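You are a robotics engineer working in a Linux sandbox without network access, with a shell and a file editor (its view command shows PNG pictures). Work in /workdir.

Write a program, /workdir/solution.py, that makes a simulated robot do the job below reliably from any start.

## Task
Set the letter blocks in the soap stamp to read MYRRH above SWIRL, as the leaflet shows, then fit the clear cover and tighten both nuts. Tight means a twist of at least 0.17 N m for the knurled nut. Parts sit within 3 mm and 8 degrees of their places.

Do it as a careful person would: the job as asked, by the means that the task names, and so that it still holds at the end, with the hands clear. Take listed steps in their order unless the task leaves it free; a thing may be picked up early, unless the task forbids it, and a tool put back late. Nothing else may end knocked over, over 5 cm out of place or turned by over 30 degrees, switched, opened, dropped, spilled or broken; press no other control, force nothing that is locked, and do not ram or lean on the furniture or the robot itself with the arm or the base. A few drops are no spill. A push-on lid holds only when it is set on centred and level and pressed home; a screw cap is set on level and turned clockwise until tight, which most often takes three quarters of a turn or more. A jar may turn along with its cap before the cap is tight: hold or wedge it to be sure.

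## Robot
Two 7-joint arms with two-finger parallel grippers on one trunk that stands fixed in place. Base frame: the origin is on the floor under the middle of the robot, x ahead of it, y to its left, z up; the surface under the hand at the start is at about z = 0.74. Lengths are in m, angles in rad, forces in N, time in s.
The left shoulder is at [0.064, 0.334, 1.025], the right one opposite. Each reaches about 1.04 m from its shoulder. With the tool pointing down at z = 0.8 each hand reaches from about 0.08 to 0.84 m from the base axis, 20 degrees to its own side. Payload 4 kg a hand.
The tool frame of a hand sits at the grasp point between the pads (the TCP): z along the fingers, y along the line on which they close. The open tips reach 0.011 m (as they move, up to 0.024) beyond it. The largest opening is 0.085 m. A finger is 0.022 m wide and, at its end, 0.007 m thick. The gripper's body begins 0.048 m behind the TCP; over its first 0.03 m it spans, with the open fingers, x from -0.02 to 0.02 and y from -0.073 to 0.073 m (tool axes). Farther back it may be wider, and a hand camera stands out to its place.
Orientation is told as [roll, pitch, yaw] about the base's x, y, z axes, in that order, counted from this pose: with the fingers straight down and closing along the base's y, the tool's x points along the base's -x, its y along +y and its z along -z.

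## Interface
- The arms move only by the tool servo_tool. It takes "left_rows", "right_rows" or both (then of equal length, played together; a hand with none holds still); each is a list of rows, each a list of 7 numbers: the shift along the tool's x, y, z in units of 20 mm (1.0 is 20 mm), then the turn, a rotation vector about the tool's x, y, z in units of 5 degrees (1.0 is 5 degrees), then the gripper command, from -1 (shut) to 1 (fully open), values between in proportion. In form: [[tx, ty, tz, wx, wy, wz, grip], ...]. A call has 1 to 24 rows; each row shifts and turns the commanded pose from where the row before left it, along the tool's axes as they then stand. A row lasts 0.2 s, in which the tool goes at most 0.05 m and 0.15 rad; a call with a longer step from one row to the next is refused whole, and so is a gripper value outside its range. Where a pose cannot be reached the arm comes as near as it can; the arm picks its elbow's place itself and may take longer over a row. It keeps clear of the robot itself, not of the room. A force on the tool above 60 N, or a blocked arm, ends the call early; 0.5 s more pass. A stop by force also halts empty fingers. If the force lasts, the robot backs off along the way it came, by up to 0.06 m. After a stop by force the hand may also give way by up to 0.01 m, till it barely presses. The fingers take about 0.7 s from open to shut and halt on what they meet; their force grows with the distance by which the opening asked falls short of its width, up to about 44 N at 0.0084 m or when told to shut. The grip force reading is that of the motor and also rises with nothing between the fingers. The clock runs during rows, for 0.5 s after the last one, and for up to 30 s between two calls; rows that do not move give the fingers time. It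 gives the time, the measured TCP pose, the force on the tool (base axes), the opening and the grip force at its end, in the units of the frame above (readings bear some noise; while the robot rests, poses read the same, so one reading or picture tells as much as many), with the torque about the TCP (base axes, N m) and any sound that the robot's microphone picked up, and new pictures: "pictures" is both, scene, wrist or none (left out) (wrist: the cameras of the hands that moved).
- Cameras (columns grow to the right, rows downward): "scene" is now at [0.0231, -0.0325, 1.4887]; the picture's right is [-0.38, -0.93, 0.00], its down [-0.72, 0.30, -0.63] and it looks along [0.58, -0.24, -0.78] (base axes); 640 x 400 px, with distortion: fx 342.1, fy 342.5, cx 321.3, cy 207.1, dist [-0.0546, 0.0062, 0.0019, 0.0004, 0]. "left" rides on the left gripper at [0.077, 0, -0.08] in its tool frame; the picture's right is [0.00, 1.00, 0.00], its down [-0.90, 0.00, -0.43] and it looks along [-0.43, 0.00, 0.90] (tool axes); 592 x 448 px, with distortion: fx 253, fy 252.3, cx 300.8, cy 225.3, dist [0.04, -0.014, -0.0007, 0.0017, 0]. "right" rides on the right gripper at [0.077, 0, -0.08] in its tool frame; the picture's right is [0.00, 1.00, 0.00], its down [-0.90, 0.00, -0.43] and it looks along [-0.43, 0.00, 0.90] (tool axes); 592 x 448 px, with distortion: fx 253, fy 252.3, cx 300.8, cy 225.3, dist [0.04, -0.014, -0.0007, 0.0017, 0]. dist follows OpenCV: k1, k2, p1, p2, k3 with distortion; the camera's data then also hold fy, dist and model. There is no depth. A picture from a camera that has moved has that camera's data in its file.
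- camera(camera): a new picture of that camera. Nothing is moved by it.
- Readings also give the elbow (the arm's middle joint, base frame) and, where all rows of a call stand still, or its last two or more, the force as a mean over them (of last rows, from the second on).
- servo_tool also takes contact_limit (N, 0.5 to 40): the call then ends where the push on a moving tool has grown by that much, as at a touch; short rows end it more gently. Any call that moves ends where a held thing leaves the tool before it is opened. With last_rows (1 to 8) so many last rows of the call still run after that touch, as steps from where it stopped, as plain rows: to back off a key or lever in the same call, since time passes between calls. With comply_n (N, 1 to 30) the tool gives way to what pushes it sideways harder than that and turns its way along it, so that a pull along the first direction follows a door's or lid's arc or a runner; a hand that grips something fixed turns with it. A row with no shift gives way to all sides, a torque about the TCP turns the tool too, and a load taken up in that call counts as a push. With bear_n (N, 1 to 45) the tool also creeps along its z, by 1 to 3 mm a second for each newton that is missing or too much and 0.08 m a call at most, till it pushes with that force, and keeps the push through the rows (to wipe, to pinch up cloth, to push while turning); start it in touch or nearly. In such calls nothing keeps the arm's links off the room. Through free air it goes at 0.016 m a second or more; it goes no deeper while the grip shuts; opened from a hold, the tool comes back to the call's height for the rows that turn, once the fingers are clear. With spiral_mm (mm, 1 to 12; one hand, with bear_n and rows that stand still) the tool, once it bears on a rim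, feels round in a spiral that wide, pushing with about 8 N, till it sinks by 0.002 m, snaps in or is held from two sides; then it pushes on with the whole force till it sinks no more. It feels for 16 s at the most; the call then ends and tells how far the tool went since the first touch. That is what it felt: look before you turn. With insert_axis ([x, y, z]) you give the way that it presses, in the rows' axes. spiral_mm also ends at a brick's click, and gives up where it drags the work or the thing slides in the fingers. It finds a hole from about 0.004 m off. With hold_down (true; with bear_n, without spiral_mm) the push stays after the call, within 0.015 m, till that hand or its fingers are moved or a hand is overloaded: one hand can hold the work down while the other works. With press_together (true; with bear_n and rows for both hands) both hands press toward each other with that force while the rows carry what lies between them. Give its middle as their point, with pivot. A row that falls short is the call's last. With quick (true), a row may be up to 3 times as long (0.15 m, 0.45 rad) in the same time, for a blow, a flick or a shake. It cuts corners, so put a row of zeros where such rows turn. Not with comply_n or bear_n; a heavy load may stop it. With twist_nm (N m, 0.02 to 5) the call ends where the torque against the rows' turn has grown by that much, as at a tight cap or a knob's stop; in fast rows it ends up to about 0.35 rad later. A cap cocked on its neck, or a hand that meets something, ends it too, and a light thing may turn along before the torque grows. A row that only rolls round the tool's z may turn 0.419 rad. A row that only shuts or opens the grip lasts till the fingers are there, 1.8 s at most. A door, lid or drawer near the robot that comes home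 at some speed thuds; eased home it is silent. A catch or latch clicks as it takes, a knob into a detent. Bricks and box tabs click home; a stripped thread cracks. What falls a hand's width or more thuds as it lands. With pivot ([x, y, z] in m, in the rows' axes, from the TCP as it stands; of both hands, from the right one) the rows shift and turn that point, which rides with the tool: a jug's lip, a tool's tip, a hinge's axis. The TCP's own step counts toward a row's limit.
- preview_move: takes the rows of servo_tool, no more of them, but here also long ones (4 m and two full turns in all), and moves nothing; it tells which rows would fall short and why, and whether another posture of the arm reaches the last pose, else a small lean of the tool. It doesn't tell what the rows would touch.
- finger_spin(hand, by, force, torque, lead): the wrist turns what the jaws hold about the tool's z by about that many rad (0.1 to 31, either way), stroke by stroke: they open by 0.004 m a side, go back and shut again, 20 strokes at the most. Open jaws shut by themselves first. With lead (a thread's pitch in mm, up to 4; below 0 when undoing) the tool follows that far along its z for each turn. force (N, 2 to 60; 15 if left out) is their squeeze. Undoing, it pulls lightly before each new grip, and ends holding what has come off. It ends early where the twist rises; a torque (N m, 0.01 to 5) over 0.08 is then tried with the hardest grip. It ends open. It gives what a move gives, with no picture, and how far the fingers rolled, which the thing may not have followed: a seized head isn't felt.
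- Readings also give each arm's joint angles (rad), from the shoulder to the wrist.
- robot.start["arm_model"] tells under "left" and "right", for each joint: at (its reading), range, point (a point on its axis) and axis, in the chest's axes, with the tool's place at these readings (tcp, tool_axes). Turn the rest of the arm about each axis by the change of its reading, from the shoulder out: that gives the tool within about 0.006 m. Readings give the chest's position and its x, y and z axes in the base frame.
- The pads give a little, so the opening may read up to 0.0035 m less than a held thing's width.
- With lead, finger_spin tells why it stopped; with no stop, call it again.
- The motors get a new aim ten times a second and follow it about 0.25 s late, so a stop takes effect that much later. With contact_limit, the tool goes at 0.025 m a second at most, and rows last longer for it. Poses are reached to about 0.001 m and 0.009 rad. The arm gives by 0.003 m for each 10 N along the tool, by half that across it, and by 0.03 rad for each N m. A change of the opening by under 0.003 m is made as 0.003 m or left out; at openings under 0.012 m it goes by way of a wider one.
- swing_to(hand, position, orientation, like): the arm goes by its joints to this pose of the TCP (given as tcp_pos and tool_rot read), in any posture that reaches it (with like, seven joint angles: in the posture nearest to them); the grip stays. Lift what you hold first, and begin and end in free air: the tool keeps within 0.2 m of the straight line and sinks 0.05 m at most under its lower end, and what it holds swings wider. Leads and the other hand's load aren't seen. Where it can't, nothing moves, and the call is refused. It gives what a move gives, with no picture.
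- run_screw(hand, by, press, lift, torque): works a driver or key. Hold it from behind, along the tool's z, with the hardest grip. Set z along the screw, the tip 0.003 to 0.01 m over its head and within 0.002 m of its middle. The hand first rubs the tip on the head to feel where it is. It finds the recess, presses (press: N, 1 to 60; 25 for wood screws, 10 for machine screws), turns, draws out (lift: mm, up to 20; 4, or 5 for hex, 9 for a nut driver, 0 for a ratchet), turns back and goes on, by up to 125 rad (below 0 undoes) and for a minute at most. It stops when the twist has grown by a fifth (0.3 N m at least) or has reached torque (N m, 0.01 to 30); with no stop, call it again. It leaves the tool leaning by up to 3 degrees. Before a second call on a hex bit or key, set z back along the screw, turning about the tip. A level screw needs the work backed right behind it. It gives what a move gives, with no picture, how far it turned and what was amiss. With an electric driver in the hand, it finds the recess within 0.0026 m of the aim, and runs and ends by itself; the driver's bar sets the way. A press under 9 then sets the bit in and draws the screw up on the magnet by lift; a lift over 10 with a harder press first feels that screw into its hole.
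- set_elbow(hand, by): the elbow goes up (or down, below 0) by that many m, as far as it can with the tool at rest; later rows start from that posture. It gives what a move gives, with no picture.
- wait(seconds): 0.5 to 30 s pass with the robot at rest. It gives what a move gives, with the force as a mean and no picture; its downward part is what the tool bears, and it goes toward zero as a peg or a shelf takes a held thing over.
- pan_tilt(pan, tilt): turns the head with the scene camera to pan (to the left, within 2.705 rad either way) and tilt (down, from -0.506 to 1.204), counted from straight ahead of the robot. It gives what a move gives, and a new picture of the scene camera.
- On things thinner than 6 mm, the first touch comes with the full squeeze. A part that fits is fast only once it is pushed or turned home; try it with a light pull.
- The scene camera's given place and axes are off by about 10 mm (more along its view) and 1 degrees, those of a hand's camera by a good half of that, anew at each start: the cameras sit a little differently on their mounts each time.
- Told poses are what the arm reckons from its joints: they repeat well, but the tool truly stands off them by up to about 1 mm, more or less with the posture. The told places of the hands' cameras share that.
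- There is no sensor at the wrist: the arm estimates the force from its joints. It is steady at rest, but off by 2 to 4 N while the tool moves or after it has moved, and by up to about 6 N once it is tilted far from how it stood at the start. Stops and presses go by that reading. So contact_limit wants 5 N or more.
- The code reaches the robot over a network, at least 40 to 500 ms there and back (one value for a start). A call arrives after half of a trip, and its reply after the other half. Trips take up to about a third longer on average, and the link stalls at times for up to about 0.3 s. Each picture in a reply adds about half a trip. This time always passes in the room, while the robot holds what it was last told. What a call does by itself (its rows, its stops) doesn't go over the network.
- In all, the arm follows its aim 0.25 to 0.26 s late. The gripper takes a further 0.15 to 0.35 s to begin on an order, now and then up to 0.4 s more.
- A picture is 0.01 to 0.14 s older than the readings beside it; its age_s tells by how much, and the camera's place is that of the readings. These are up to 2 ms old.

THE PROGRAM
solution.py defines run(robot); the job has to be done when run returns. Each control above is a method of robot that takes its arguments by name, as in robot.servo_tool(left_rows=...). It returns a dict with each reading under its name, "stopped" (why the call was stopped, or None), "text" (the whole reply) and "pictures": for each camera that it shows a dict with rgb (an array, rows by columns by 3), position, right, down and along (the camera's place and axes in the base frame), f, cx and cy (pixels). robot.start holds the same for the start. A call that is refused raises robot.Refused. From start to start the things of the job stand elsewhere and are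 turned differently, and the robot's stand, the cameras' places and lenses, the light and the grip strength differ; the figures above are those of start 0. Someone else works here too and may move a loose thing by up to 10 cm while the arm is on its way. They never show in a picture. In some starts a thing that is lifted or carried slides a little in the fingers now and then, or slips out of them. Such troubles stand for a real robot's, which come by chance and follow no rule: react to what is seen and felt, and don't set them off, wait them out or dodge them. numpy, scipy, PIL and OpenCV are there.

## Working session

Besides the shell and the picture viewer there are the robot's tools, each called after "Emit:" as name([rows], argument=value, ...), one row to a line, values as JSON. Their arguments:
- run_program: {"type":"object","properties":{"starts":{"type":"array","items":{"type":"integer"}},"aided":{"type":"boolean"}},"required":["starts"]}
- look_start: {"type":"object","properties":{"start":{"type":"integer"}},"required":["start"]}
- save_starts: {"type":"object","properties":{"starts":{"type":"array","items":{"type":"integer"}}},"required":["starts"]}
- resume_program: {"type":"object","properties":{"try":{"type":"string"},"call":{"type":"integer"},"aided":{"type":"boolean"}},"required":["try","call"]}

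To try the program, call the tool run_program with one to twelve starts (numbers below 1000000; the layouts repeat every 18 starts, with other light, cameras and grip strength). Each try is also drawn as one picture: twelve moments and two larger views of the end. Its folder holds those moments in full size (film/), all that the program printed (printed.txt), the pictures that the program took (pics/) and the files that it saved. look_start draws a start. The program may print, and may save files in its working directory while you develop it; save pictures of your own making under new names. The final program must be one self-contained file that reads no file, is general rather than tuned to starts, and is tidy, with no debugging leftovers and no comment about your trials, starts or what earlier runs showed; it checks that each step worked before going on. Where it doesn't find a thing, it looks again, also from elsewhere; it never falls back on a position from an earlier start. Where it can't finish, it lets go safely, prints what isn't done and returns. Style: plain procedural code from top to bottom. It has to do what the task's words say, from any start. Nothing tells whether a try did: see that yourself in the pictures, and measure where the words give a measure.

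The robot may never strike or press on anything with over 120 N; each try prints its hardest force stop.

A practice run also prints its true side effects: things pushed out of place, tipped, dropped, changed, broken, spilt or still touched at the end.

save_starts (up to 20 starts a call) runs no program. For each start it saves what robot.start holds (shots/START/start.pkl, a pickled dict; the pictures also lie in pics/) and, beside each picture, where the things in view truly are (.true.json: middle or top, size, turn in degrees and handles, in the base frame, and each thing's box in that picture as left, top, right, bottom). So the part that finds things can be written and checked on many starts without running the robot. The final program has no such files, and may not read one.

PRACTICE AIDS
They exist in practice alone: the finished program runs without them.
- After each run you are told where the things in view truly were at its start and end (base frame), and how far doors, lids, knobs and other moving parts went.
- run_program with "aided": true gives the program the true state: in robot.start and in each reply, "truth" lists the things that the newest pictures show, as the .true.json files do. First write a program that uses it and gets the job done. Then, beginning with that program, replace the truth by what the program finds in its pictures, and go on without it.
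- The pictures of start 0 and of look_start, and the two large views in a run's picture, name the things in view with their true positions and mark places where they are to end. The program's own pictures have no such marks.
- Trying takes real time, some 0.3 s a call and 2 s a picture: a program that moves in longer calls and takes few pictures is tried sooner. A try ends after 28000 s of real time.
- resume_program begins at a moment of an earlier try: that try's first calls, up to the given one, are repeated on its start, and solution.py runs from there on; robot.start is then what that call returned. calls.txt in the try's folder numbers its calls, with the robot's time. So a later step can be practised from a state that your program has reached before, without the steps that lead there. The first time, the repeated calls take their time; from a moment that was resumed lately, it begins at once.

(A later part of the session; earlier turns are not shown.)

```bash
cd /workdir; head -60 runs/056_start311/trace.txt; tail -30 dev/trace.py; ls runs/056_start311; cat src/p2.py
```

```text
   71.0 calibrate 10 0.37 [-1.4  0.6 12.7]
   71.0 nut [ 0.5535 -0.035   0.756 ] upright 0 [1.07, 0.72, 0.65, 0.69]
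   71.0 nut [ 0.4506 -0.5532  0.756 ] upright 0 [1.08, 0.75, 0.69, 0.86]
   71.0 nut [ 0.4506 -0.5527  0.756 ] upright 0 [1.1, 0.85, 0.92, 0.67]
   71.0 nut [ 0.5536 -0.0352  0.756 ] upright 0 [1.07, 0.81, 0.71, 0.65]
   71.0 nut [0.6    0.0695 0.7527] cone 123 [0.43, 0.66, 0.63, 0.3]
   71.0 nut [0.6005 0.0696 0.7527] cone 117 [0.44, 0.65, 0.64, 0.56]
   71.0 nut [ 0.5537 -0.0353  0.756 ] upright 0 [1.1, 0.84, 0.87, 0.64]
   71.0 errors [ 1.4 13.2 -5.6 -9.3 -5.2  1.  13.3] body  upright [ 0.6155 -0.4327  0.758 ] 159 s1.00 [(array([ 0.814, -0.346,  0.74 ]), np.float64(0.22)), (array([0.824, 0.12 , 0.74 ]), np.float64(0.11))]
   71.0 things HILMRRRSWY AENOTU [('nut', 'upright'), ('nut', 'upright'), ('cover', 'upright')]
   71.0 >set_block M
   71.0 >take block M upright [ 0.4984 -0.1243  0.7685] 118 s0.95 turn 3.14 lean 0.00 room 0.058
   86.2 nut [ 0.5529 -0.0352  0.756 ] upright 0 [1.1, 0.76, 0.66, 0.64]
   92.2 Trying again to set M in socket 1: the fingers did not close on the part as they should.
  100.7 nut [ 0.5527 -0.0355  0.756 ] upright 0 [1.1, 0.71, 0.68, 0.64]
  100.7 >search ('find_stamp', array([ 0.616, -0.433,  0.758]))
  104.4 >set_block M
  106.8 refit 1.0 [0.0004 0.0017]
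  106.8 check 0 None
  106.8 >take block M upright [ 0.4982 -0.1242  0.7685] 117 s0.94 turn 0.00 lean 0.00 room 0.058
  119.7 Trying again to set M in socket 1: the fingers did not close on the part as they should.
  128.2 nut [ 0.5529 -0.0357  0.756 ] upright 0 [1.09, 0.69, 0.66, 0.66]
  128.2 >search ('find_stamp', array([ 0.615, -0.433,  0.758]))
  132.1 >set_block M
  134.3 refit 1.0 [0.0005 0.0013]
  134.3 check 0 None
  134.3 >take block M upright [ 0.4984 -0.1244  0.7685] 118 s0.92 turn 3.14 lean 0.00 room 0.057
  141.2 nut [ 0.5529 -0.0354  0.756 ] upright 0 [1.1, 0.76, 0.68, 0.66]
  147.1 Trying again to set M in socket 1: the fingers did not close on the part as they should.
  155.8 nut [ 0.5528 -0.0358  0.756 ] upright 0 [1.09, 0.74, 0.62, 0.66]
  155.8 >search ('find_stamp', array([ 0.615, -0.433,  0.758]))
  159.5 >set_block M
  161.7 refit 1.0 [0.0003 0.0009]
  161.7 check 0 None
  161.7 >take block M upright [ 0.4982 -0.1246  0.7685] 118 s0.92 turn 3.14 lean 0.00 room 0.058
  168.6 nut [ 0.5527 -0.0351  0.756 ] upright 0 [1.1, 0.77, 0.67, 0.65]
  174.3 Trying again to set M in socket 1: the fingers did not close on the part as they should.
  182.7 nut [ 0.5531 -0.0355  0.756 ] upright 0 [1.09, 0.67, 0.68, 0.66]
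  182.7 >search ('find_stamp', array([ 0.616, -0.433,  0.758]))
  186.5 >set_block M
  188.7 refit 1.0 [0.0002 0.0011]
  188.7 check 0 None
  188.7 >take block M upright [ 0.4986 -0.1243  0.7685] 117 s0.93 turn 0.00 lean 0.00 room 0.058
  201.6 Trying again to set M in socket 1: the fingers did not close on the part as they should.
  210.4 nut [ 0.5528 -0.0355  0.756 ] upright 0 [1.09, 0.66, 0.67, 0.65]
  210.4 >search ('find_stamp', array([ 0.616, -0.433,  0.758]))
  214.0 >set_block M
  216.3 refit 1.0 [0.0001 0.0005]
  216.3 check 0 None
  216.3 >take block M upright [ 0.4982 -0.1242  0.7685] 117 s0.94 turn 0.00 lean 0.00 room 0.058
  229.2 Trying again to set M in socket 1: the fingers did not close on the part as they should.
  237.8 nut [ 0.5529 -0.0357  0.756 ] upright 0 [1.09, 0.69, 0.69, 0.66]
  237.8 >search ('find_stamp', array([ 0.616, -0.433,  0.758]))
  241.5 >set_block M
  243.7 refit 1.0 [0.0006 0.0007]
  243.7 check 0 None
  243.7 >take block M upright [ 0.4984 -0.1244  0.7685] 118 s0.93 turn 3.14 lean 0.00 room 0.057
  250.5 nut [ 0.5525 -0.0351  0.756 ] upright 0 [1.1, 0.76, 0.7, 0.65]
  256.1 Trying again to set M in socket 1: the fingers did not close on the part as they should.
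  264.4 nut [ 0.553  -0.0357  0.756 ] upright 0 [1.09, 0.63, 0.67, 0.65]

_swing = swing


def swing(hand, place, angles):
    c = swept(hand, joints(hand), angles)
    low, near = c[:, 2].min(), leaflet_clearance(c).min()
    if (low < SAFE_HEIGHT - 0.006 or near < 0.008) and _sys._getframe(1).f_code.co_name != "follow":
        log("SWING low %.3f leaflet %.3f" % (low, near), hand, tool_place(hand)[0].round(3), place[0].round(3), _sys._getframe(2).f_code.co_name)
    return _swing(hand, place, angles)


_travel = travel


def travel(place, hand="right", then=()):
    n = len(_glides)
    ok = _travel(place, hand, then)
    if len(_glides) > n + 1:
        log("travel with glides", _glides[n:], ok)
    return ok


_glides = []
_glide2 = glide


def glide(*places, hand="right", **k):
    _glides.append((_sys._getframe(1).f_code.co_name, round(float(places[-1][0][2] - state.aim[hand][0][2]), 3)))
    return _glide2(*places, hand=hand, **k)
calls.txt
film
film.png
looks.pkl
pics
printed.txt
solution.py
state_0071.0.pkl
state_0104.4.pkl
state_0132.1.pkl
state_0159.5.pkl
state_0186.5.pkl
state_0214.0.pkl
state_0241.5.pkl
state_0268.2.pkl
trace.txt
# ---------------------------------------------------------------- pictures

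def aim_view(view, errors):
    """The view with the camera where it truly is, given these errors of its told place."""
    position, axes = view["told"]
    turn = Rotation.from_rotvec(errors[3:6]).as_matrix()
    return {**view, "position": position + state.camera_offset + axes @ errors[:3] - errors[6] * UP,
            "axes": axes @ turn}


def make_view(picture, blinds):
    """A picture with its camera and the solids that block its sight; the bare table is 1 in each colour."""
    told_axes = np.stack([picture["right"], picture["down"], picture["along"]], 1)
    view = aim_view({"rgb": picture["rgb"].astype(np.float32), "blinds": blinds,
                     "told": (np.array(picture["position"]), Rotation.from_matrix(told_axes).as_matrix()),
                     "focal": np.array([picture["f"], picture["fy"]]),
                     "centre": np.array([picture["cx"], picture["cy"]]),
                     "dist": np.array(picture["dist"], float)}, state.errors)
    pixels = project(view, plane_grid(0.24, 0.42, 0.004) + [0.55, -0.3, TABLE]).reshape(-1, 2)
    pixels = pixels[in_picture(view, pixels)].astype(int)
    colours = view["rgb"][pixels[:, 1], pixels[:, 0]] if len(pixels) > 200 else view["rgb"].reshape(-1, 3)
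    light = colours.mean(1)
    grey = (np.ptp(colours, axis=1) < 0.25 * light) & (light > 0.5 * np.percentile(light, 80))
    view["rgb"] /= np.median(colours[grey] if grey.any() else colours, axis=0).clip(1)
    return view


def look():
    """A view from the right hand, along with where the tool's reading puts the camera's mount."""
    picture = state.robot.camera(camera="right")["pictures"]["right"]
    blinds = [to_base(tool_place(), solid) for solid in finger_solids(opening())]
    if flat_distance(tool_place("left")[0], tool_place()[0]) < 0.2:
        blinds += [to_base(tool_place("left"), solid) for solid in finger_solids(opening("left"))]
    if state.load:
        solids = [to_base(tool_place(), solid) for solid in state.load.solids]
        blinds += solids[:1] if state.load.thing.kind == "cover" else solids
    return {**make_view(picture, blinds), "mount": to_base(tool_place(), CAMERA_MOUNT) + height_error()}


def project(view, points):
    local = (np.asarray(points) - view["position"]) @ view["axes"]
    depth = np.maximum(local[..., 2], 0.005)
    x, y = local[..., 0] / depth, local[..., 1] / depth
    k1, k2, p1, p2, k3 = view["dist"]
    r2 = np.minimum(x * x + y * y, 3.0)
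    radial = 1 + r2 * (k1 + r2 * (k2 + r2 * k3))
    bent = np.stack([x * radial + 2 * p1 * x * y + p2 * (r2 + 2 * x * x),
                     y * radial + 2 * p2 * x * y + p1 * (r2 + 2 * y * y)], -1)
    return bent * view["focal"] + view["centre"]


def on_level(view, pixel, z):
    """Where the ray through this pixel meets the level z."""
    bent = (np.asarray(pixel, float) - view["centre"]) / view["focal"]
    straight = cv2.undistortPoints(bent.reshape(1, 1, 2), np.eye(3), view["dist"]).ravel()
    ray = view["axes"] @ np.r_[straight, 1.0]
    return view["position"] + ray * (z - view["position"][2]) / min(ray[2], -0.05)


def in_picture(view, pixels, margin=2):
    rows, columns = view["rgb"].shape[:2]
    return ((pixels >= margin) & (pixels <= np.array([columns, rows]) - 1 - margin)).all(-1)


def sample(image, pixels):
    return map_coordinates(image, [pixels[..., 1], pixels[..., 0]], order=1, mode="nearest")


def plane_grid(half_length, half_width, cell):
    """Points of the local x-y plane, as the pixels of a picture with x to the right and y up."""
    columns, rows = round(half_length / cell), round(half_width / cell)
    x, y = np.meshgrid(np.arange(-columns, columns + 1), np.arange(rows, -rows - 1, -1))
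    return np.stack([x, y, 0 * x], -1) * cell


def remap(image, pixels):
    return cv2.remap(image, pixels.astype(np.float32), None, cv2.INTER_LINEAR)


def rectify(view, image, points):
    return remap(image, project(view, points))


def smooth(image, sigma):
    return cv2.GaussianBlur(image.astype(np.float32), (0, 0), sigma)


def closed(image, size):
    """The image with its dark gaps, up to this many pixels wide, filled in."""
    return cv2.morphologyEx(image, cv2.MORPH_CLOSE, np.ones((size, size), np.uint8))


def tealness(view):
    red, green, blue = cv2.split(view["rgb"])
    return smooth((green + blue) / 2 - red, 0.7)


def materials(view):
    """For each material, how much each pixel looks like it, from 0 to 1."""
    if "materials" not in view:
        red, green, blue = cv2.split(smooth(view["rgb"], 0.8))
        light = (red + green + blue) / 3
        warm, ruddy = (red - blue) / (light + 0.1), (red - green) / (light + 0.1)
        grey = ramp(-np.abs(warm), -0.09, -0.05) * ramp(light, 0.45, 0.6) + 1e-3
        relative = light * smooth(grey, 18) / smooth(grey * light, 18).clip(1e-4)
        around = closed(np.minimum(light, 1.1), 61) + 1e-3
        wood = ramp(ruddy, 0.12, 0.3) * ramp(warm, 0.2, 0.4)
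        sallow = ramp(warm - 1.2 * ruddy, 0.03, 0.09) * ramp(warm, 0.07, 0.15) * ramp(light, 0.2, 0.3)
        bright = ramp(relative, 1.1, 1.21) * ramp(warm, -0.18, -0.13)
        neutral = ramp(-np.maximum(np.abs(warm), np.abs(ruddy)), -0.2, -0.12)
        view["materials"] = {
            "teal": ramp(-warm, 0.15, 0.35) * ramp(light, 0.1, 0.2),
            "wood": wood,
            "cream": closed(np.maximum(sallow, bright) * ramp(-ruddy, -0.16, -0.1), 9),
            "dark": ramp(-light / around, -0.7, -0.6) * neutral,
            "dim": ramp(-light / around, -0.84, -0.76) * neutral,
            "darkness": -np.log(view["rgb"].mean(2) + 0.15)}
    return view["materials"]


def ramp(values, low, high):
    return ((values - low) / (high - low)).clip(0, 1)


def finger_solids(width):
    """Convex pieces, in the tool frame, that enclose the fingers."""
    tip, inner = tip_reach(width), width / 2
    pad = box((-0.0115, 0.0115), (inner, inner + 0.009), (tip - 0.038, tip))
    link = np.vstack([box((-0.016, 0.016), (inner, inner + 0.024), (tip - 0.05, tip - 0.033)),
                      box((-0.02, 0.02), (0.003, 0.075), (-0.06,))])
    return [pad, link, pad * [1, -1, 1], link * [1, -1, 1]]


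def solids_mask(view, solids, grow=0):
    """The pixels that these convex solids cover."""
    mask = np.zeros(view["rgb"].shape[:2], np.uint8)
    for solid in solids:
        corners = np.round(project(view, solid).clip(-3000, 3000) * 8).astype(np.int32)
        cv2.fillConvexPoly(mask, cv2.convexHull(corners), 1, shift=3)
    return cv2.dilate(mask, np.ones((2 * grow + 1,) * 2, np.uint8))


def hidden_mask(view, solids=()):
    """The pixels behind the fingers, their load or these solids."""
    return solids_mask(view, view["blinds"], 4) | solids_mask(view, solids, 2)


# ---------------------------------------------------------------- fitting outlines to edges

def polygon_marks(corners, spacing, gap=0.0):
    """Points along a closed polygon, gap away from its corners, and its direction at each."""
    points, directions = [], []
    for first, second in zip(corners, np.roll(corners, -1, axis=0)):
        length = np.linalg.norm(second - first)
        count = max(1, round((length - 2 * gap) / spacing))
        along = gap + (np.arange(count) + 0.5) / count * (length - 2 * gap)
        points.append(first + along[:, None] * (second - first) / length)
        directions.append(np.tile((second - first) / length, (count, 1)))
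    return np.vstack(points), np.vstack(directions)


def rectangle(length, width):
    return np.array([[1, 1, 0], [-1, 1, 0], [-1, -1, 0], [1, -1, 0]]) * [length / 2, width / 2, 0]


def join_marks(marks):
    return tuple(np.vstack(part) for part in zip(*marks))


def find_edges(view, image, place, marks, reach, hidden, least_step):
    """For each visible mark, the steepest rise toward its left within reach pixels.

    Gives the marks that have one, its pixel and the normal there, and how many were visible.
    """
    points, directions = marks
    pixels = project(view, to_base(place, points))
    tangents = project(view, to_base(place, points + 1e-4 * directions)) - pixels
    normals = tangents[:, ::-1] * [1, -1] / np.linalg.norm(tangents, axis=1, keepdims=True).clip(1e-9)
    visible = in_picture(view, pixels, reach + 2) & (sample(hidden, pixels) == 0)
    offsets = np.arange(-reach - 0.75, reach + 0.76, 0.25)
    profiles = sample(image, pixels[:, None] + offsets[:, None] * normals[:, None])
    slopes = profiles[:, 6:] - profiles[:, :-6]
    best = slopes.argmax(1)
    found = visible & (best > 0) & (best < slopes.shape[1] - 1) & (slopes.max(1) > least_step)
    near = np.abs(np.arange(slopes.shape[1]) - best[:, None]) <= 4
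    weights = (slopes - 0.7 * slopes.max(1, keepdims=True)).clip(0) * near + 1e-12
    shifts = weights @ offsets[3:-3] / weights.sum(1)
    seen = pixels + shifts[:, None] * normals
    return (points[found], seen[found], normals[found]), int(visible.sum())


def edge_errors(view, place, edges):
    points, seen, normals = edges
    return ((project(view, to_base(place, points)) - seen) * normals).sum(1)


def solve(errors, guess, scale=0.4):
    return least_squares(errors, guess, loss="soft_l1", f_scale=scale, x_scale="jac", max_nfev=30).x


# ---------------------------------------------------------------- the stamp body

def block_solids(place):
    head = box((-HEAD_LENGTH / 2, HEAD_LENGTH / 2), (-HEAD_WIDTH / 2, HEAD_WIDTH / 2), (0, -HEAD_HEIGHT))
    shank = box((-SHANK_LENGTH / 2, SHANK_LENGTH / 2), (-SHANK_WIDTH / 2, SHANK_WIDTH / 2),
                (-HEAD_HEIGHT, -SHANK_END))
    return [to_base(place, head), to_base(place, shank)]


def seat_place(body, slot):
    return to_base(body, SOCKETS[slot] + HEAD_HEIGHT * UP), body[1]


def cover_place(body):
    return raised(body, COVER_SEAT)


def nut_place(body, end, height=NUT_SEAT):
    return to_base(body, STUDS[end] + height * UP), body[1]


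def body_marks():
    socket = rectangle(SOCKET_LENGTH, SOCKET_WIDTH)[::-1]
    marks = [polygon_marks(socket + SOCKETS[slot], 2.5 * MM, 1.5 * MM)
             for slot in range(len(TEXT)) if slot not in state.filled]
    return join_marks(marks + [polygon_marks(rectangle(BODY_LENGTH, BODY_WIDTH), 3 * MM, 3 * MM)])


def body_slab(body, depth):
    return to_base(body, box((-BODY_LENGTH / 2, BODY_LENGTH / 2), (-BODY_WIDTH / 2, BODY_WIDTH / 2), (0, -depth)))


def stud_solids(body):
    parts = drum(7.5 * MM, (0, COLLAR_HEIGHT), 12), drum(3 * MM, (COLLAR_HEIGHT, STUD_HEIGHT), 8)
    return [to_base(body, stud + part) for stud in STUDS for part in parts]


def body_solids(body):
    """What stands up from the body's top face and cannot be seen through."""
    solids = [block_solids(seat_place(body, slot))[0] for slot in state.filled] + stud_solids(body)
    if state.covered:
        solids.append(cover_solids(cover_place(body))[0])
    return solids + [nut_solids(nut_place(body, end))[0] for end in state.nutted]


def fit_body(view, guess):
    """Refines the body's place on its edges. Gives the place, the share that fits, and the edges."""
    teal, marks = tealness(view), body_marks()
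    values = np.r_[guess[0], heading(guess[1][:, 0])]
    height_weight = 1e5 if state.calibrated else 1.0
    for reach in (5, 3, 2, 1.5):
        body = level_place(*values)
        hidden = hidden_mask(view, body_solids(body))
        edges, visible = find_edges(view, teal, body, marks, reach, hidden, 0.02)
        if len(edges[0]) < 30:
            return guess, 0.0, edges
        values = solve(lambda v: np.r_[edge_errors(view, level_place(*v), edges),
                                       height_weight * (v[2] - guess[0][2])], values)
    body = level_place(*values)
    return body, (np.abs(edge_errors(view, body, edges)) < 0.8).sum() / visible, edges
```

```bash
cd /workdir; for f in runs/*/trace.txt; do c=$(grep -m1 " calibrate" $f | cut -c9-); e=$(grep -m1 " errors" $f | sed 's/ body.*//' | cut -c9-); echo "$(dirname $f | cut -c6-) $c $e"; done | grep calibrate | awk '!s[$0]++' | sort -t_ -k2,2 -u | tail -120; sed -n 80,130p dev/trace.py; cat dev/data.py
```

```text
035_start0 calibrate 5 0.12 errors [ 2.5 -3.7 -2.9 -2.8 15.1  2.9  2.1]
036_start0 calibrate 5 0.12 errors [ 2.8 -2.7 -3.5  1.3 13.6  5.1  2.7]
024_start0 calibrate 5 0.15 errors [ 2.3 -2.7 -3.5  2.  16.4  2.8  2.5]
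024_start1 calibrate 5 0.1 errors [  1.9  -4.7 -17.   -3.5  -2.7  -2.    4. ]
035_start1 calibrate 5 0.1 errors [  1.9  -4.8 -17.1  -4.5  -2.4  -4.    4.1]
036_start1 calibrate 5 0.11 errors [  2.   -5.  -16.8  -4.7  -2.7  -4.    4.1]
032_start10 calibrate 5 0.19 errors [ 0.1 -0.8 -3.  -4.4 -7.3  4.3  1.1]
037_start10 calibrate 5 0.19 errors [-0.5 -0.6 -2.6 -2.9 -4.3  5.6  0.6]
053_start101 calibrate 8 0.38 [0.9 1.  1.3] errors [ 4.2  0.1 -4.6 -3.5  2.3  9.3  1.5]
037_start11 calibrate 5 0.12 errors [ 0.3  2.6 -9.3  3.8 -0.8 10.9  1.9]
038_start11 calibrate 5 0.12 errors [ 0.6  2.6 -9.3  4.1 -2.3 13.1  1.8]
032_start11 calibrate 5 0.13 errors [ 0.3  2.6 -9.3  4.  -0.6 14.7  1.6]
049_start118 calibrate 9 0.41 [-0.  -1.4  4.8] errors [ -0.7   8.4 -13.9  -6.   -0.5  -5.6   4.2]
053_start118 calibrate 9 0.41 [-0.2 -1.4  4.5] errors [ -0.8   8.5 -14.3  -6.4  -0.   -6.4   4.3]
037_start12 calibrate 5 0.15 errors [-7.1 -3.2 -1.3  6.9  7.3  2.5  0.3]
032_start12 calibrate 5 0.15 errors [-7.3 -3.3 -1.3  6.4  8.3  1.2  0.4]
038_start12 calibrate 5 0.15 errors [-7.6 -3.2 -1.5  6.4 10.6  4.1  0.6]
049_start122 calibrate 8 0.39 [-1.1 -0.3  1.3] errors [-5.7 -5.2  5.  10.4 -9.6  2.1  1.9]
053_start124 calibrate 9 0.58 [-0.4  0.8  1.1] errors [-3.   0.6  3.9  0.1 -6.  -1.   0.3]
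054_start126 calibrate 8 0.59 [-1.3  0.4  1.6] errors [-0.4 -6.4  9.  -6.   6.2  7.7  1. ]
054_start128 calibrate 7 0.35 [ 0.2 -1.2  1.2] errors [ -4.8   2.2 -12.3 -10.    6.9   2.5   0.3]
037_start13 calibrate 5 0.15 errors [-3.   4.  13.7 -4.4 -1.9  2.9  1.1]
032_start13 calibrate 5 0.15 errors [-3.3  3.9 13.6 -4.9  0.1 -2.   1.1]
038_start13 calibrate 5 0.15 errors [-3.7  3.9 13.8 -4.6  2.4 -2.1  0.7]
054_start130 calibrate 9 0.34 [0.3 1.  1.2] errors [-1.8 -1.  -3.8 -0.1 -4.  -2.6  1.4]
054_start131 calibrate 10 0.5 [1.3 0.4 1.4] errors [ -0.4  -3.   -5.8  -5.8 -11.6   6.    0.2]
054_start133 calibrate 9 0.38 [1.1 0.6 1.3] errors [-8.5  3.5  7.9  1.  -1.5  4.3  1.8]
054_start134 calibrate 9 0.32 [ 1.8 -0.5  2.5] errors [-0.   1.2 -1.5 -4.9 12.1  7.1  2.5]
054_start135 calibrate 6 0.24 [0.7 0.5 0.8] errors [ 2.2 -5.1  3.6  1.3  4.1 -1.8  1.1]
053_start136 calibrate 9 0.52 [ 0.4 -0.9  1.2] errors [-4.9 -4.2 -1.6 -6.7  9.8 -0.4  1.1]
054_start138 calibrate 7 0.35 [-1.4 -0.4  1.3] errors [ 0.1 -4.8  2.2  8.7 -6.1 -1.4  1.3]
054_start139 calibrate 7 0.36 [0.9 0.4 1.2] errors [  2.1   2.3   9.3 -17.    7.9  -1.8   1.1]
038_start14 calibrate 5 0.15 errors [ -2.1  -4.1   5.1 -12.6  -1.6  -4.1   1.9]
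037_start14 calibrate 5 0.15 errors [ -2.7  -4.    5.2 -12.6   0.9  -6.6   1.9]
032_start14 calibrate 5 0.18 errors [-1.  -3.5  5.3 -9.1 -7.4  5.5  1.6]
053_start140 calibrate 8 0.31 [-1.5 -0.3  1.4] errors [ 1.6 -4.3  2.6 -0.6 -1.3 -3.7  1.1]
054_start141 calibrate 8 0.49 [-0.8 -0.7  1.1] errors [ -3.3   3.1   7.5 -12.8  -8.5   4.5  -1.3]
054_start143 calibrate 7 0.29 [-0.7  0.6  0.6] errors [ 5.1  0.2  8.4 -6.8  5.1  0.8  1.7]
037_start15 calibrate 5 0.19 errors [-5.4 -1.2  2.2  3.7  5.2  6.7  2.1]
032_start15 calibrate 5 0.19 errors [-5.4 -1.3  2.5  3.4  6.   2.6  1.9]
038_start15 calibrate 5 0.2 errors [-5.2 -1.3  2.6  3.2  5.2 -0.7  1.6]
032_start16 calibrate 5 0.13 errors [-1.2 -1.   0.8  1.8 -9.8  0.5  1.1]
038_start16 calibrate 5 0.14 errors [ -0.8  -1.1   1.    1.  -11.8  -6.    0.9]
037_start16 calibrate 5 0.14 errors [-1.6 -0.9  0.3  1.  -8.3 -4.3  1.6]
037_start17 calibrate 5 0.17 errors [-2.   4.1  7.1 -9.2  0.1  8.2  1.8]
032_start17 calibrate 5 0.18 errors [-2.   3.7  8.1 -9.5 -0.1  8.6  0.8]
038_start17 calibrate 5 0.19 errors [-1.2  3.9  7.5 -9.7 -4.5 14.2  1.4]
039_start18 calibrate 5 0.13 errors [ 1.1 -0.1  5.9 -5.4 -7.5  0.3  2.4]
039_start19 calibrate 5 0.1 errors [ -3.3  -3.7 -10.4   1.5  -2.6   6.4   2.5]
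027_start2 calibrate 5 0.11 errors [2.9 0.8 7.7 1.7 5.8 0.2 1.7]
036_start2 calibrate 5 0.12 errors [3.  1.2 7.4 3.2 4.9 3.2 1.8]
035_start2 calibrate 5 0.13 errors [2.6 1.3 7.5 3.9 7.1 0.2 1.7]
039_start20 calibrate 5 0.12 errors [ 1.  -0.8  8.5 -5.6 19.1 -5.2  1.9]
045_start2031 calibrate 8 0.47 [-1.3 -0.2  1.2] errors [ -3.    3.9 -18.5  -6.1   7.4   6.2   1.1]
039_start21 calibrate 5 0.17 errors [ 2.   0.5 -6.2 -5.2  2.4  0.3  1.1]
039_start22 calibrate 5 0.13 errors [ 1.7 -2.6 -7.6 -2.2 -1.5 -3.   1.4]
049_start222224 calibrate 8 0.35 [-1.2 -0.6  1.2] errors [ 7.  -3.1 -2.   8.1  1.8 -7.4  1.3]
039_start23 calibrate 5 0.19 errors [  9.3   0.3  -7.4   5.1   4.1 -15.4   1.5]
039_start24 calibrate 5 0.14 errors [ 2.1  0.8  0.5  5.8  7.2 -0.2  2.1]
039_start25 calibrate 5 0.16 errors [-2.3  1.9  2.3  0.5  5.3  3.5  0.8]
039_start26 calibrate 5 0.17 errors [-1.4  0.4 -4.1  0.9  5.4  1.4  1.4]
039_start27 calibrate 5 0.11 errors [-2.5 -4.5 -5.1 -6.1  7.1  3.2  1.8]
039_start28 calibrate 5 0.13 errors [  9.4   0.1  16.6 -15.8  -4.7   3.6   1.9]
039_start29 calibrate 5 0.13 errors [ 1.1 -3.2 -2.1 -0.5 -3.9  3.7  0.8]
036_start3 calibrate 5 0.12 errors [-2.1  2.7 -2.7 -0.   2.7  3.4  1.7]
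035_start3 calibrate 5 0.12 errors [-2.3  2.7 -3.2 -0.6  3.6  3.   2.1]
027_start3 calibrate 5 0.14 errors [-2.1  2.6 -2.9 -0.5  3.   1.7  1.8]
041_start30 calibrate 5 0.12 errors [ 0.1  1.   7.5 -9.  -3.  -1.3  0.6]
041_start31 calibrate 5 0.13 errors [ 0.5 -2.6 -8.  -4.9 -2.  -1.9  2.6]
056_start311 calibrate 10 0.37 [-1.4  0.6 12.7] errors [ 1.4 13.2 -5.6 -9.3 -5.2  1.  13.3]
041_start32 calibrate 5 0.18 errors [ -1.1  -2.5 -18.8  -5.9  -9.5  53.1   5.3]
045_start32 calibrate 8 0.56 [ 0.4 -1.5  1.2] errors [ -0.3  -2.3 -19.1  -7.  -13.   10.7   1.5]
041_start33 calibrate 5 0.18 errors [ -1.1   2.6  -3.1  -7.5 -16.3  -3.9   1.4]
041_start34 calibrate 5 0.19 errors [ -2.5   6.1   8.1 -11.   21.7 -12.5   2.3]
041_start35 calibrate 5 0.19 errors [ 1.  -4.4 11.7  0.7 -4.3 11.2  1.1]
041_start36 calibrate 5 0.12 errors [ -3.1   4.7  -4.8 -10.9  -5.2  -2.1   2.2]
041_start37 calibrate 5 0.12 errors [ 3.6 -0.4  8.8 -4.5 11.7  1.5  1.8]
041_start38 calibrate 5 0.13 errors [-0.5  2.5 -0.8 -9.4  5.6 -1.9  1.9]
041_start39 calibrate 5 0.13 errors [ 4.1 -0.4 -1.  -3.4 -7.1 -5.3  1.6]
035_start4 calibrate 5 0.12 errors [-0.9 -3.9 -5.  -6.4 -3.9 -1.1  1.6]
027_start4 calibrate 5 0.13 errors [-1.6 -3.7 -5.4 -5.8 -0.7  8.1  2.1]
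038_start4 calibrate 5 0.14 errors [-0.7 -3.8 -5.4 -6.1 -5.5 -1.6  2.1]
036_start4 calibrate 5 0.15 errors [-1.3 -4.2 -5.  -7.6 -1.7  0.4  1.7]
041_start40 calibrate 5 0.15 errors [ 0.3  2.2  1.5  3.  14.  10.2  2.3]
041_start41 calibrate 5 0.16 errors [ 0.2  1.7 -3.8  2.6 -2.1 -4.3  1.3]
045_start42 calibrate 8 0.39 [-1.1 -0.7  1.7] errors [-1.   3.2 -1.8 -7.7 -1.9  1.6  1.6]
045_start43 calibrate 9 0.69 [-0.4  1.   1. ] errors [-3.7  2.4 -7.9  1.1  8.   9.9  5. ]
045_start44 calibrate 8 0.31 [0.3 1.3 1.5] errors [-9.  -2.3 -2.5  6.   5.9 -3.2  1.5]
045_start45 calibrate 6 0.33 [-1.3  0.6  1.4] errors [-5.5  1.4 -4.3 -7.9 -6.  -1.6  1.7]
045_start46 calibrate 9 0.36 [1.1 0.9 1.4] errors [ -0.3   5.3 -13.3  -4.2  -0.4  -4.1   1.5]
045_start47 calibrate 8 0.32 [-1.2  0.9  1.1] errors [-2.6  2.  -3.3 -6.9  0.8  2.7  1.3]
045_start48 calibrate 7 0.3 [-1.4 -0.5  0.8] errors [ -4.3   5.   -3.4  -6.5   0.4 -11.2   0.7]
045_start49 calibrate 7 0.48 [-1.1  0.2  1.5] errors [-5.8  2.2 -6.3  2.2  4.5  5.8  1. ]
035_start5 calibrate 5 0.13 errors [-1.3  4.6 -3.2  5.6  5.6  3.9  2.2]
027_start5 calibrate 5 0.15 errors [-1.6  4.5 -3.1  5.4  6.2  7.3  1.9]
036_start5 calibrate 5 0.16 errors [-1.3  4.8 -3.1  6.1  5.2  5.5  2.1]
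045_start51 calibrate 8 0.45 [-0.1 -1.1  1.2] errors [-4.2 -1.3 13.2 -4.9 -3.9 -0.4  2.3]
045_start52 calibrate 9 0.37 [-1.1 -0.5  1.1] errors [  3.3   1.2   9.3 -12.3  -1.5  -3.2   1.9]
027_start6 calibrate 5 0.26 errors [ -5.8   3.9  -8.1 -10.8  -9.6  -3.4   1. ]
035_start6 calibrate 5 0.26 errors [ -6.2   4.   -8.4 -10.4  -8.    3.4   1.4]
036_start6 calibrate 5 0.26 errors [ -6.5   3.8  -8.3 -11.2  -6.4   1.5   1.3]
027_start7 calibrate 5 0.12 errors [ 1.1 -1.4  2.7  2.5  6.9  1.3  1.1]
036_start7 calibrate 5 0.13 errors [ 1.2 -1.7  2.8  0.8  5.6 -0.7  1.4]
035_start7 calibrate 5 0.17 errors [ 1.9 -1.7  2.6  1.1  2.4  8.   1.5]
049_start73 calibrate 8 0.55 [0.  1.3 1.3] errors [ 0.7  1.3 -9.5 -4.4  5.  12.2  1.4]
053_start75 calibrate 7 0.29 [ 1.2 -0.3  1.5] errors [1.7 0.3 8.5 2.  3.1 3.8 2. ]
035_start8 calibrate 5 0.12 errors [ -3.9  -2.9  -0.1  -0.3 -16.2   2.1   1.8]
032_start8 calibrate 5 0.14 errors [ -3.2  -2.4  -0.2   1.8 -19.7  -0.2   1.7]
036_start8 calibrate 5 0.14 errors [ -3.6  -2.4  -0.2   1.6 -18.3   3.5   1.7]
054_start82 calibrate 9 0.48 [0.8 0.7 0.8] errors [ -0.3   4.4  14.5   6.2   7.6 -13.8   0.2]
053_start82 calibrate 9 0.48 [0.9 0.7 1.2] errors [ -0.1   4.2  14.5   4.6   6.8 -14.1   0.7]
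049_start82 calibrate 9 0.51 [0.7 0.7 1.2] errors [  0.2   4.7  14.1   6.6   6.1 -14.6   0.9]
049_start83 calibrate 8 0.47 [-0.9 -0.8  1.1] errors [ -1.6  -0.5 -13.   -1.6  -5.1  -9.3   1.5]
049_start86 calibrate 8 0.29 [ 0.3 -1.5  1.5] errors [ -1.3  -2.4  -1.1 -12.3  -6.4   2.2   1. ]
049_start88 calibrate 9 0.58 [0.9 0.3 1. ] errors [-2.   6.2 -1.5  6.3 -3.5  6.6  1.3]
036_start9 calibrate 5 0.11 errors [ 5.4  0.8 -0.   3.4 -2.4 -4.2  1.3]
032_start9 calibrate 5 0.11 errors [ 5.9  0.9 -0.5  3.6 -5.6 -2.3  1.7]
035_start9 calibrate 5 0.11 errors [ 6.1  1.   0.2  4.7 -6.8  0.1  1. ]
053_start91 calibrate 8 0.28 [0.2 0.9 0.8] errors [ 6.2  1.3 -4.6  6.5 -2.6  0.9  1.7]
_looks = []


def look():
    view = _look()
    f = _sys._getframe(1)
    _looks.append(dict(who=f.f_code.co_name + "<" + f.f_back.f_code.co_name, clock=state.reading["clock"], tool=tool_place(), width=opening(), errors=state.errors,
                       told=view["told"], blinds=view["blinds"], things=list(state.things), leaflets=state.leaflets,
                       body=state.body, filled=list(state.filled), covered=state.covered, nutted=list(state.nutted), load=state.load))
    _pickle.dump(_looks, open("looks.pkl", "wb"))
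    return view


_glide = glide
_ways = []


def glide(*places, hand="right", **k):
    before, start = joints(hand), state.aim[hand]
    ok = _glide(*places, hand=hand, **k)
    if len(places) > 2:
        _ways.append((before, [start, *places], joints(hand), state.reading["right_elbow"], ok))
        _pickle.dump(_ways, open("ways.pkl", "wb"))
    return ok


_swing = swing


def swing(hand, place, angles):
    c = swept(hand, joints(hand), angles)
    low, near = c[:, 2].min(), leaflet_clearance(c).min()
    if (low < SAFE_HEIGHT - 0.006 or near < 0.008) and _sys._getframe(1).f_code.co_name != "follow":
        log("SWING low %.3f leaflet %.3f" % (low, near), hand, tool_place(hand)[0].round(3), place[0].round(3), _sys._getframe(2).f_code.co_name)
    return _swing(hand, place, angles)


_travel = travel


def travel(place, hand="right", then=()):
    n = len(_glides)
    ok = _travel(place, hand, then)
    if len(_glides) > n + 1:
        log("travel with glides", _glides[n:], ok)
    return ok


_glides = []
_glide2 = glide

import sys, json, glob, pickle, time, types
sys.path.insert(0, '/workdir/dev'); from lv import *
import os
src = ''.join(open(f).read() for f in sorted(glob.glob('/workdir/src/p*.py'))) + '\ndef log(*a): print(*a)\n'
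S = types.ModuleType('S'); open('/tmp/S_src.py', 'w').write(src); exec(compile(src, '/tmp/S_src.py', 'exec'), S.__dict__)
class Rb: pass
def init(k=0):
    r = Rb(); r.start = pickle.load(open(f'/workdir/shots/{k % 18}/start.pkl', 'rb')); S.begin(r)
def load(run):
    init(int(run.split('start')[1]))
    L = json.load(open(f'/workdir/runs/{run}/log.json'))
    files = sorted(glob.glob(f'/workdir/runs/{run}/pics/*_right.png'))[1:]
    views = []
    for f, e in zip(files, L['log']):
        tool = (np.array(e['tool'][0]), np.array(e['tool'][1])); v = S.make_view(pic(f), [S.to_base(tool, s) for s in S.finger_solids(e['w'])]); v['tool'] = tool; v['tag'] = e['tag']; v['file'] = f; views.append(v)
    return views, L['things']
RUNS = sorted(os.path.basename(p) for p in glob.glob('/workdir/runs/*') if os.path.exists(p + '/log.json'))
def calibrated(run):
    views, T = load(run)
    me, z, leaf = pickle.load(open(f'/workdir/runs/{run}/cal.pkl', 'rb'))
    me = np.r_[me, 0]
    S.state.errors, S.state.calibrated, S.state.leaflets = me, True, leaf
    return [S.aim_view(v, me) for v in views], T
def looks(run):
    """views of a traced run, with what the program knew then"""
    init(int(run.split('start')[1]))
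    L = pickle.load(open(f'/workdir/runs/{run}/looks.pkl', 'rb'))
    files = sorted(glob.glob(f'/workdir/runs/{run}/pics/*_right.png'))
    files = files[len(files) - len(L):]
    for e, f in zip(L, files): e['file'] = f
    return L
def view_of(e):
    st = S.state
    st.calibrated = True
    st.body, st.filled, st.covered, st.nutted = e['body'], e['filled'], e['covered'], e['nutted']
    p = pic(e['file'])
    if 'errors' in e:
        st.errors, st.things, st.leaflets, st.load = e['errors'], list(e['things']), e['leaflets'], e['load']
        p['position'] = e['told'][0]; blinds = e['blinds']
    else:
        st.errors = np.r_[e['mount'], 0]; blinds = [S.to_base(e['tool'], s) for s in S.finger_solids(e['width'])]
    v = S.make_view(p, blinds); v['tool'] = e['tool']
    return v
```

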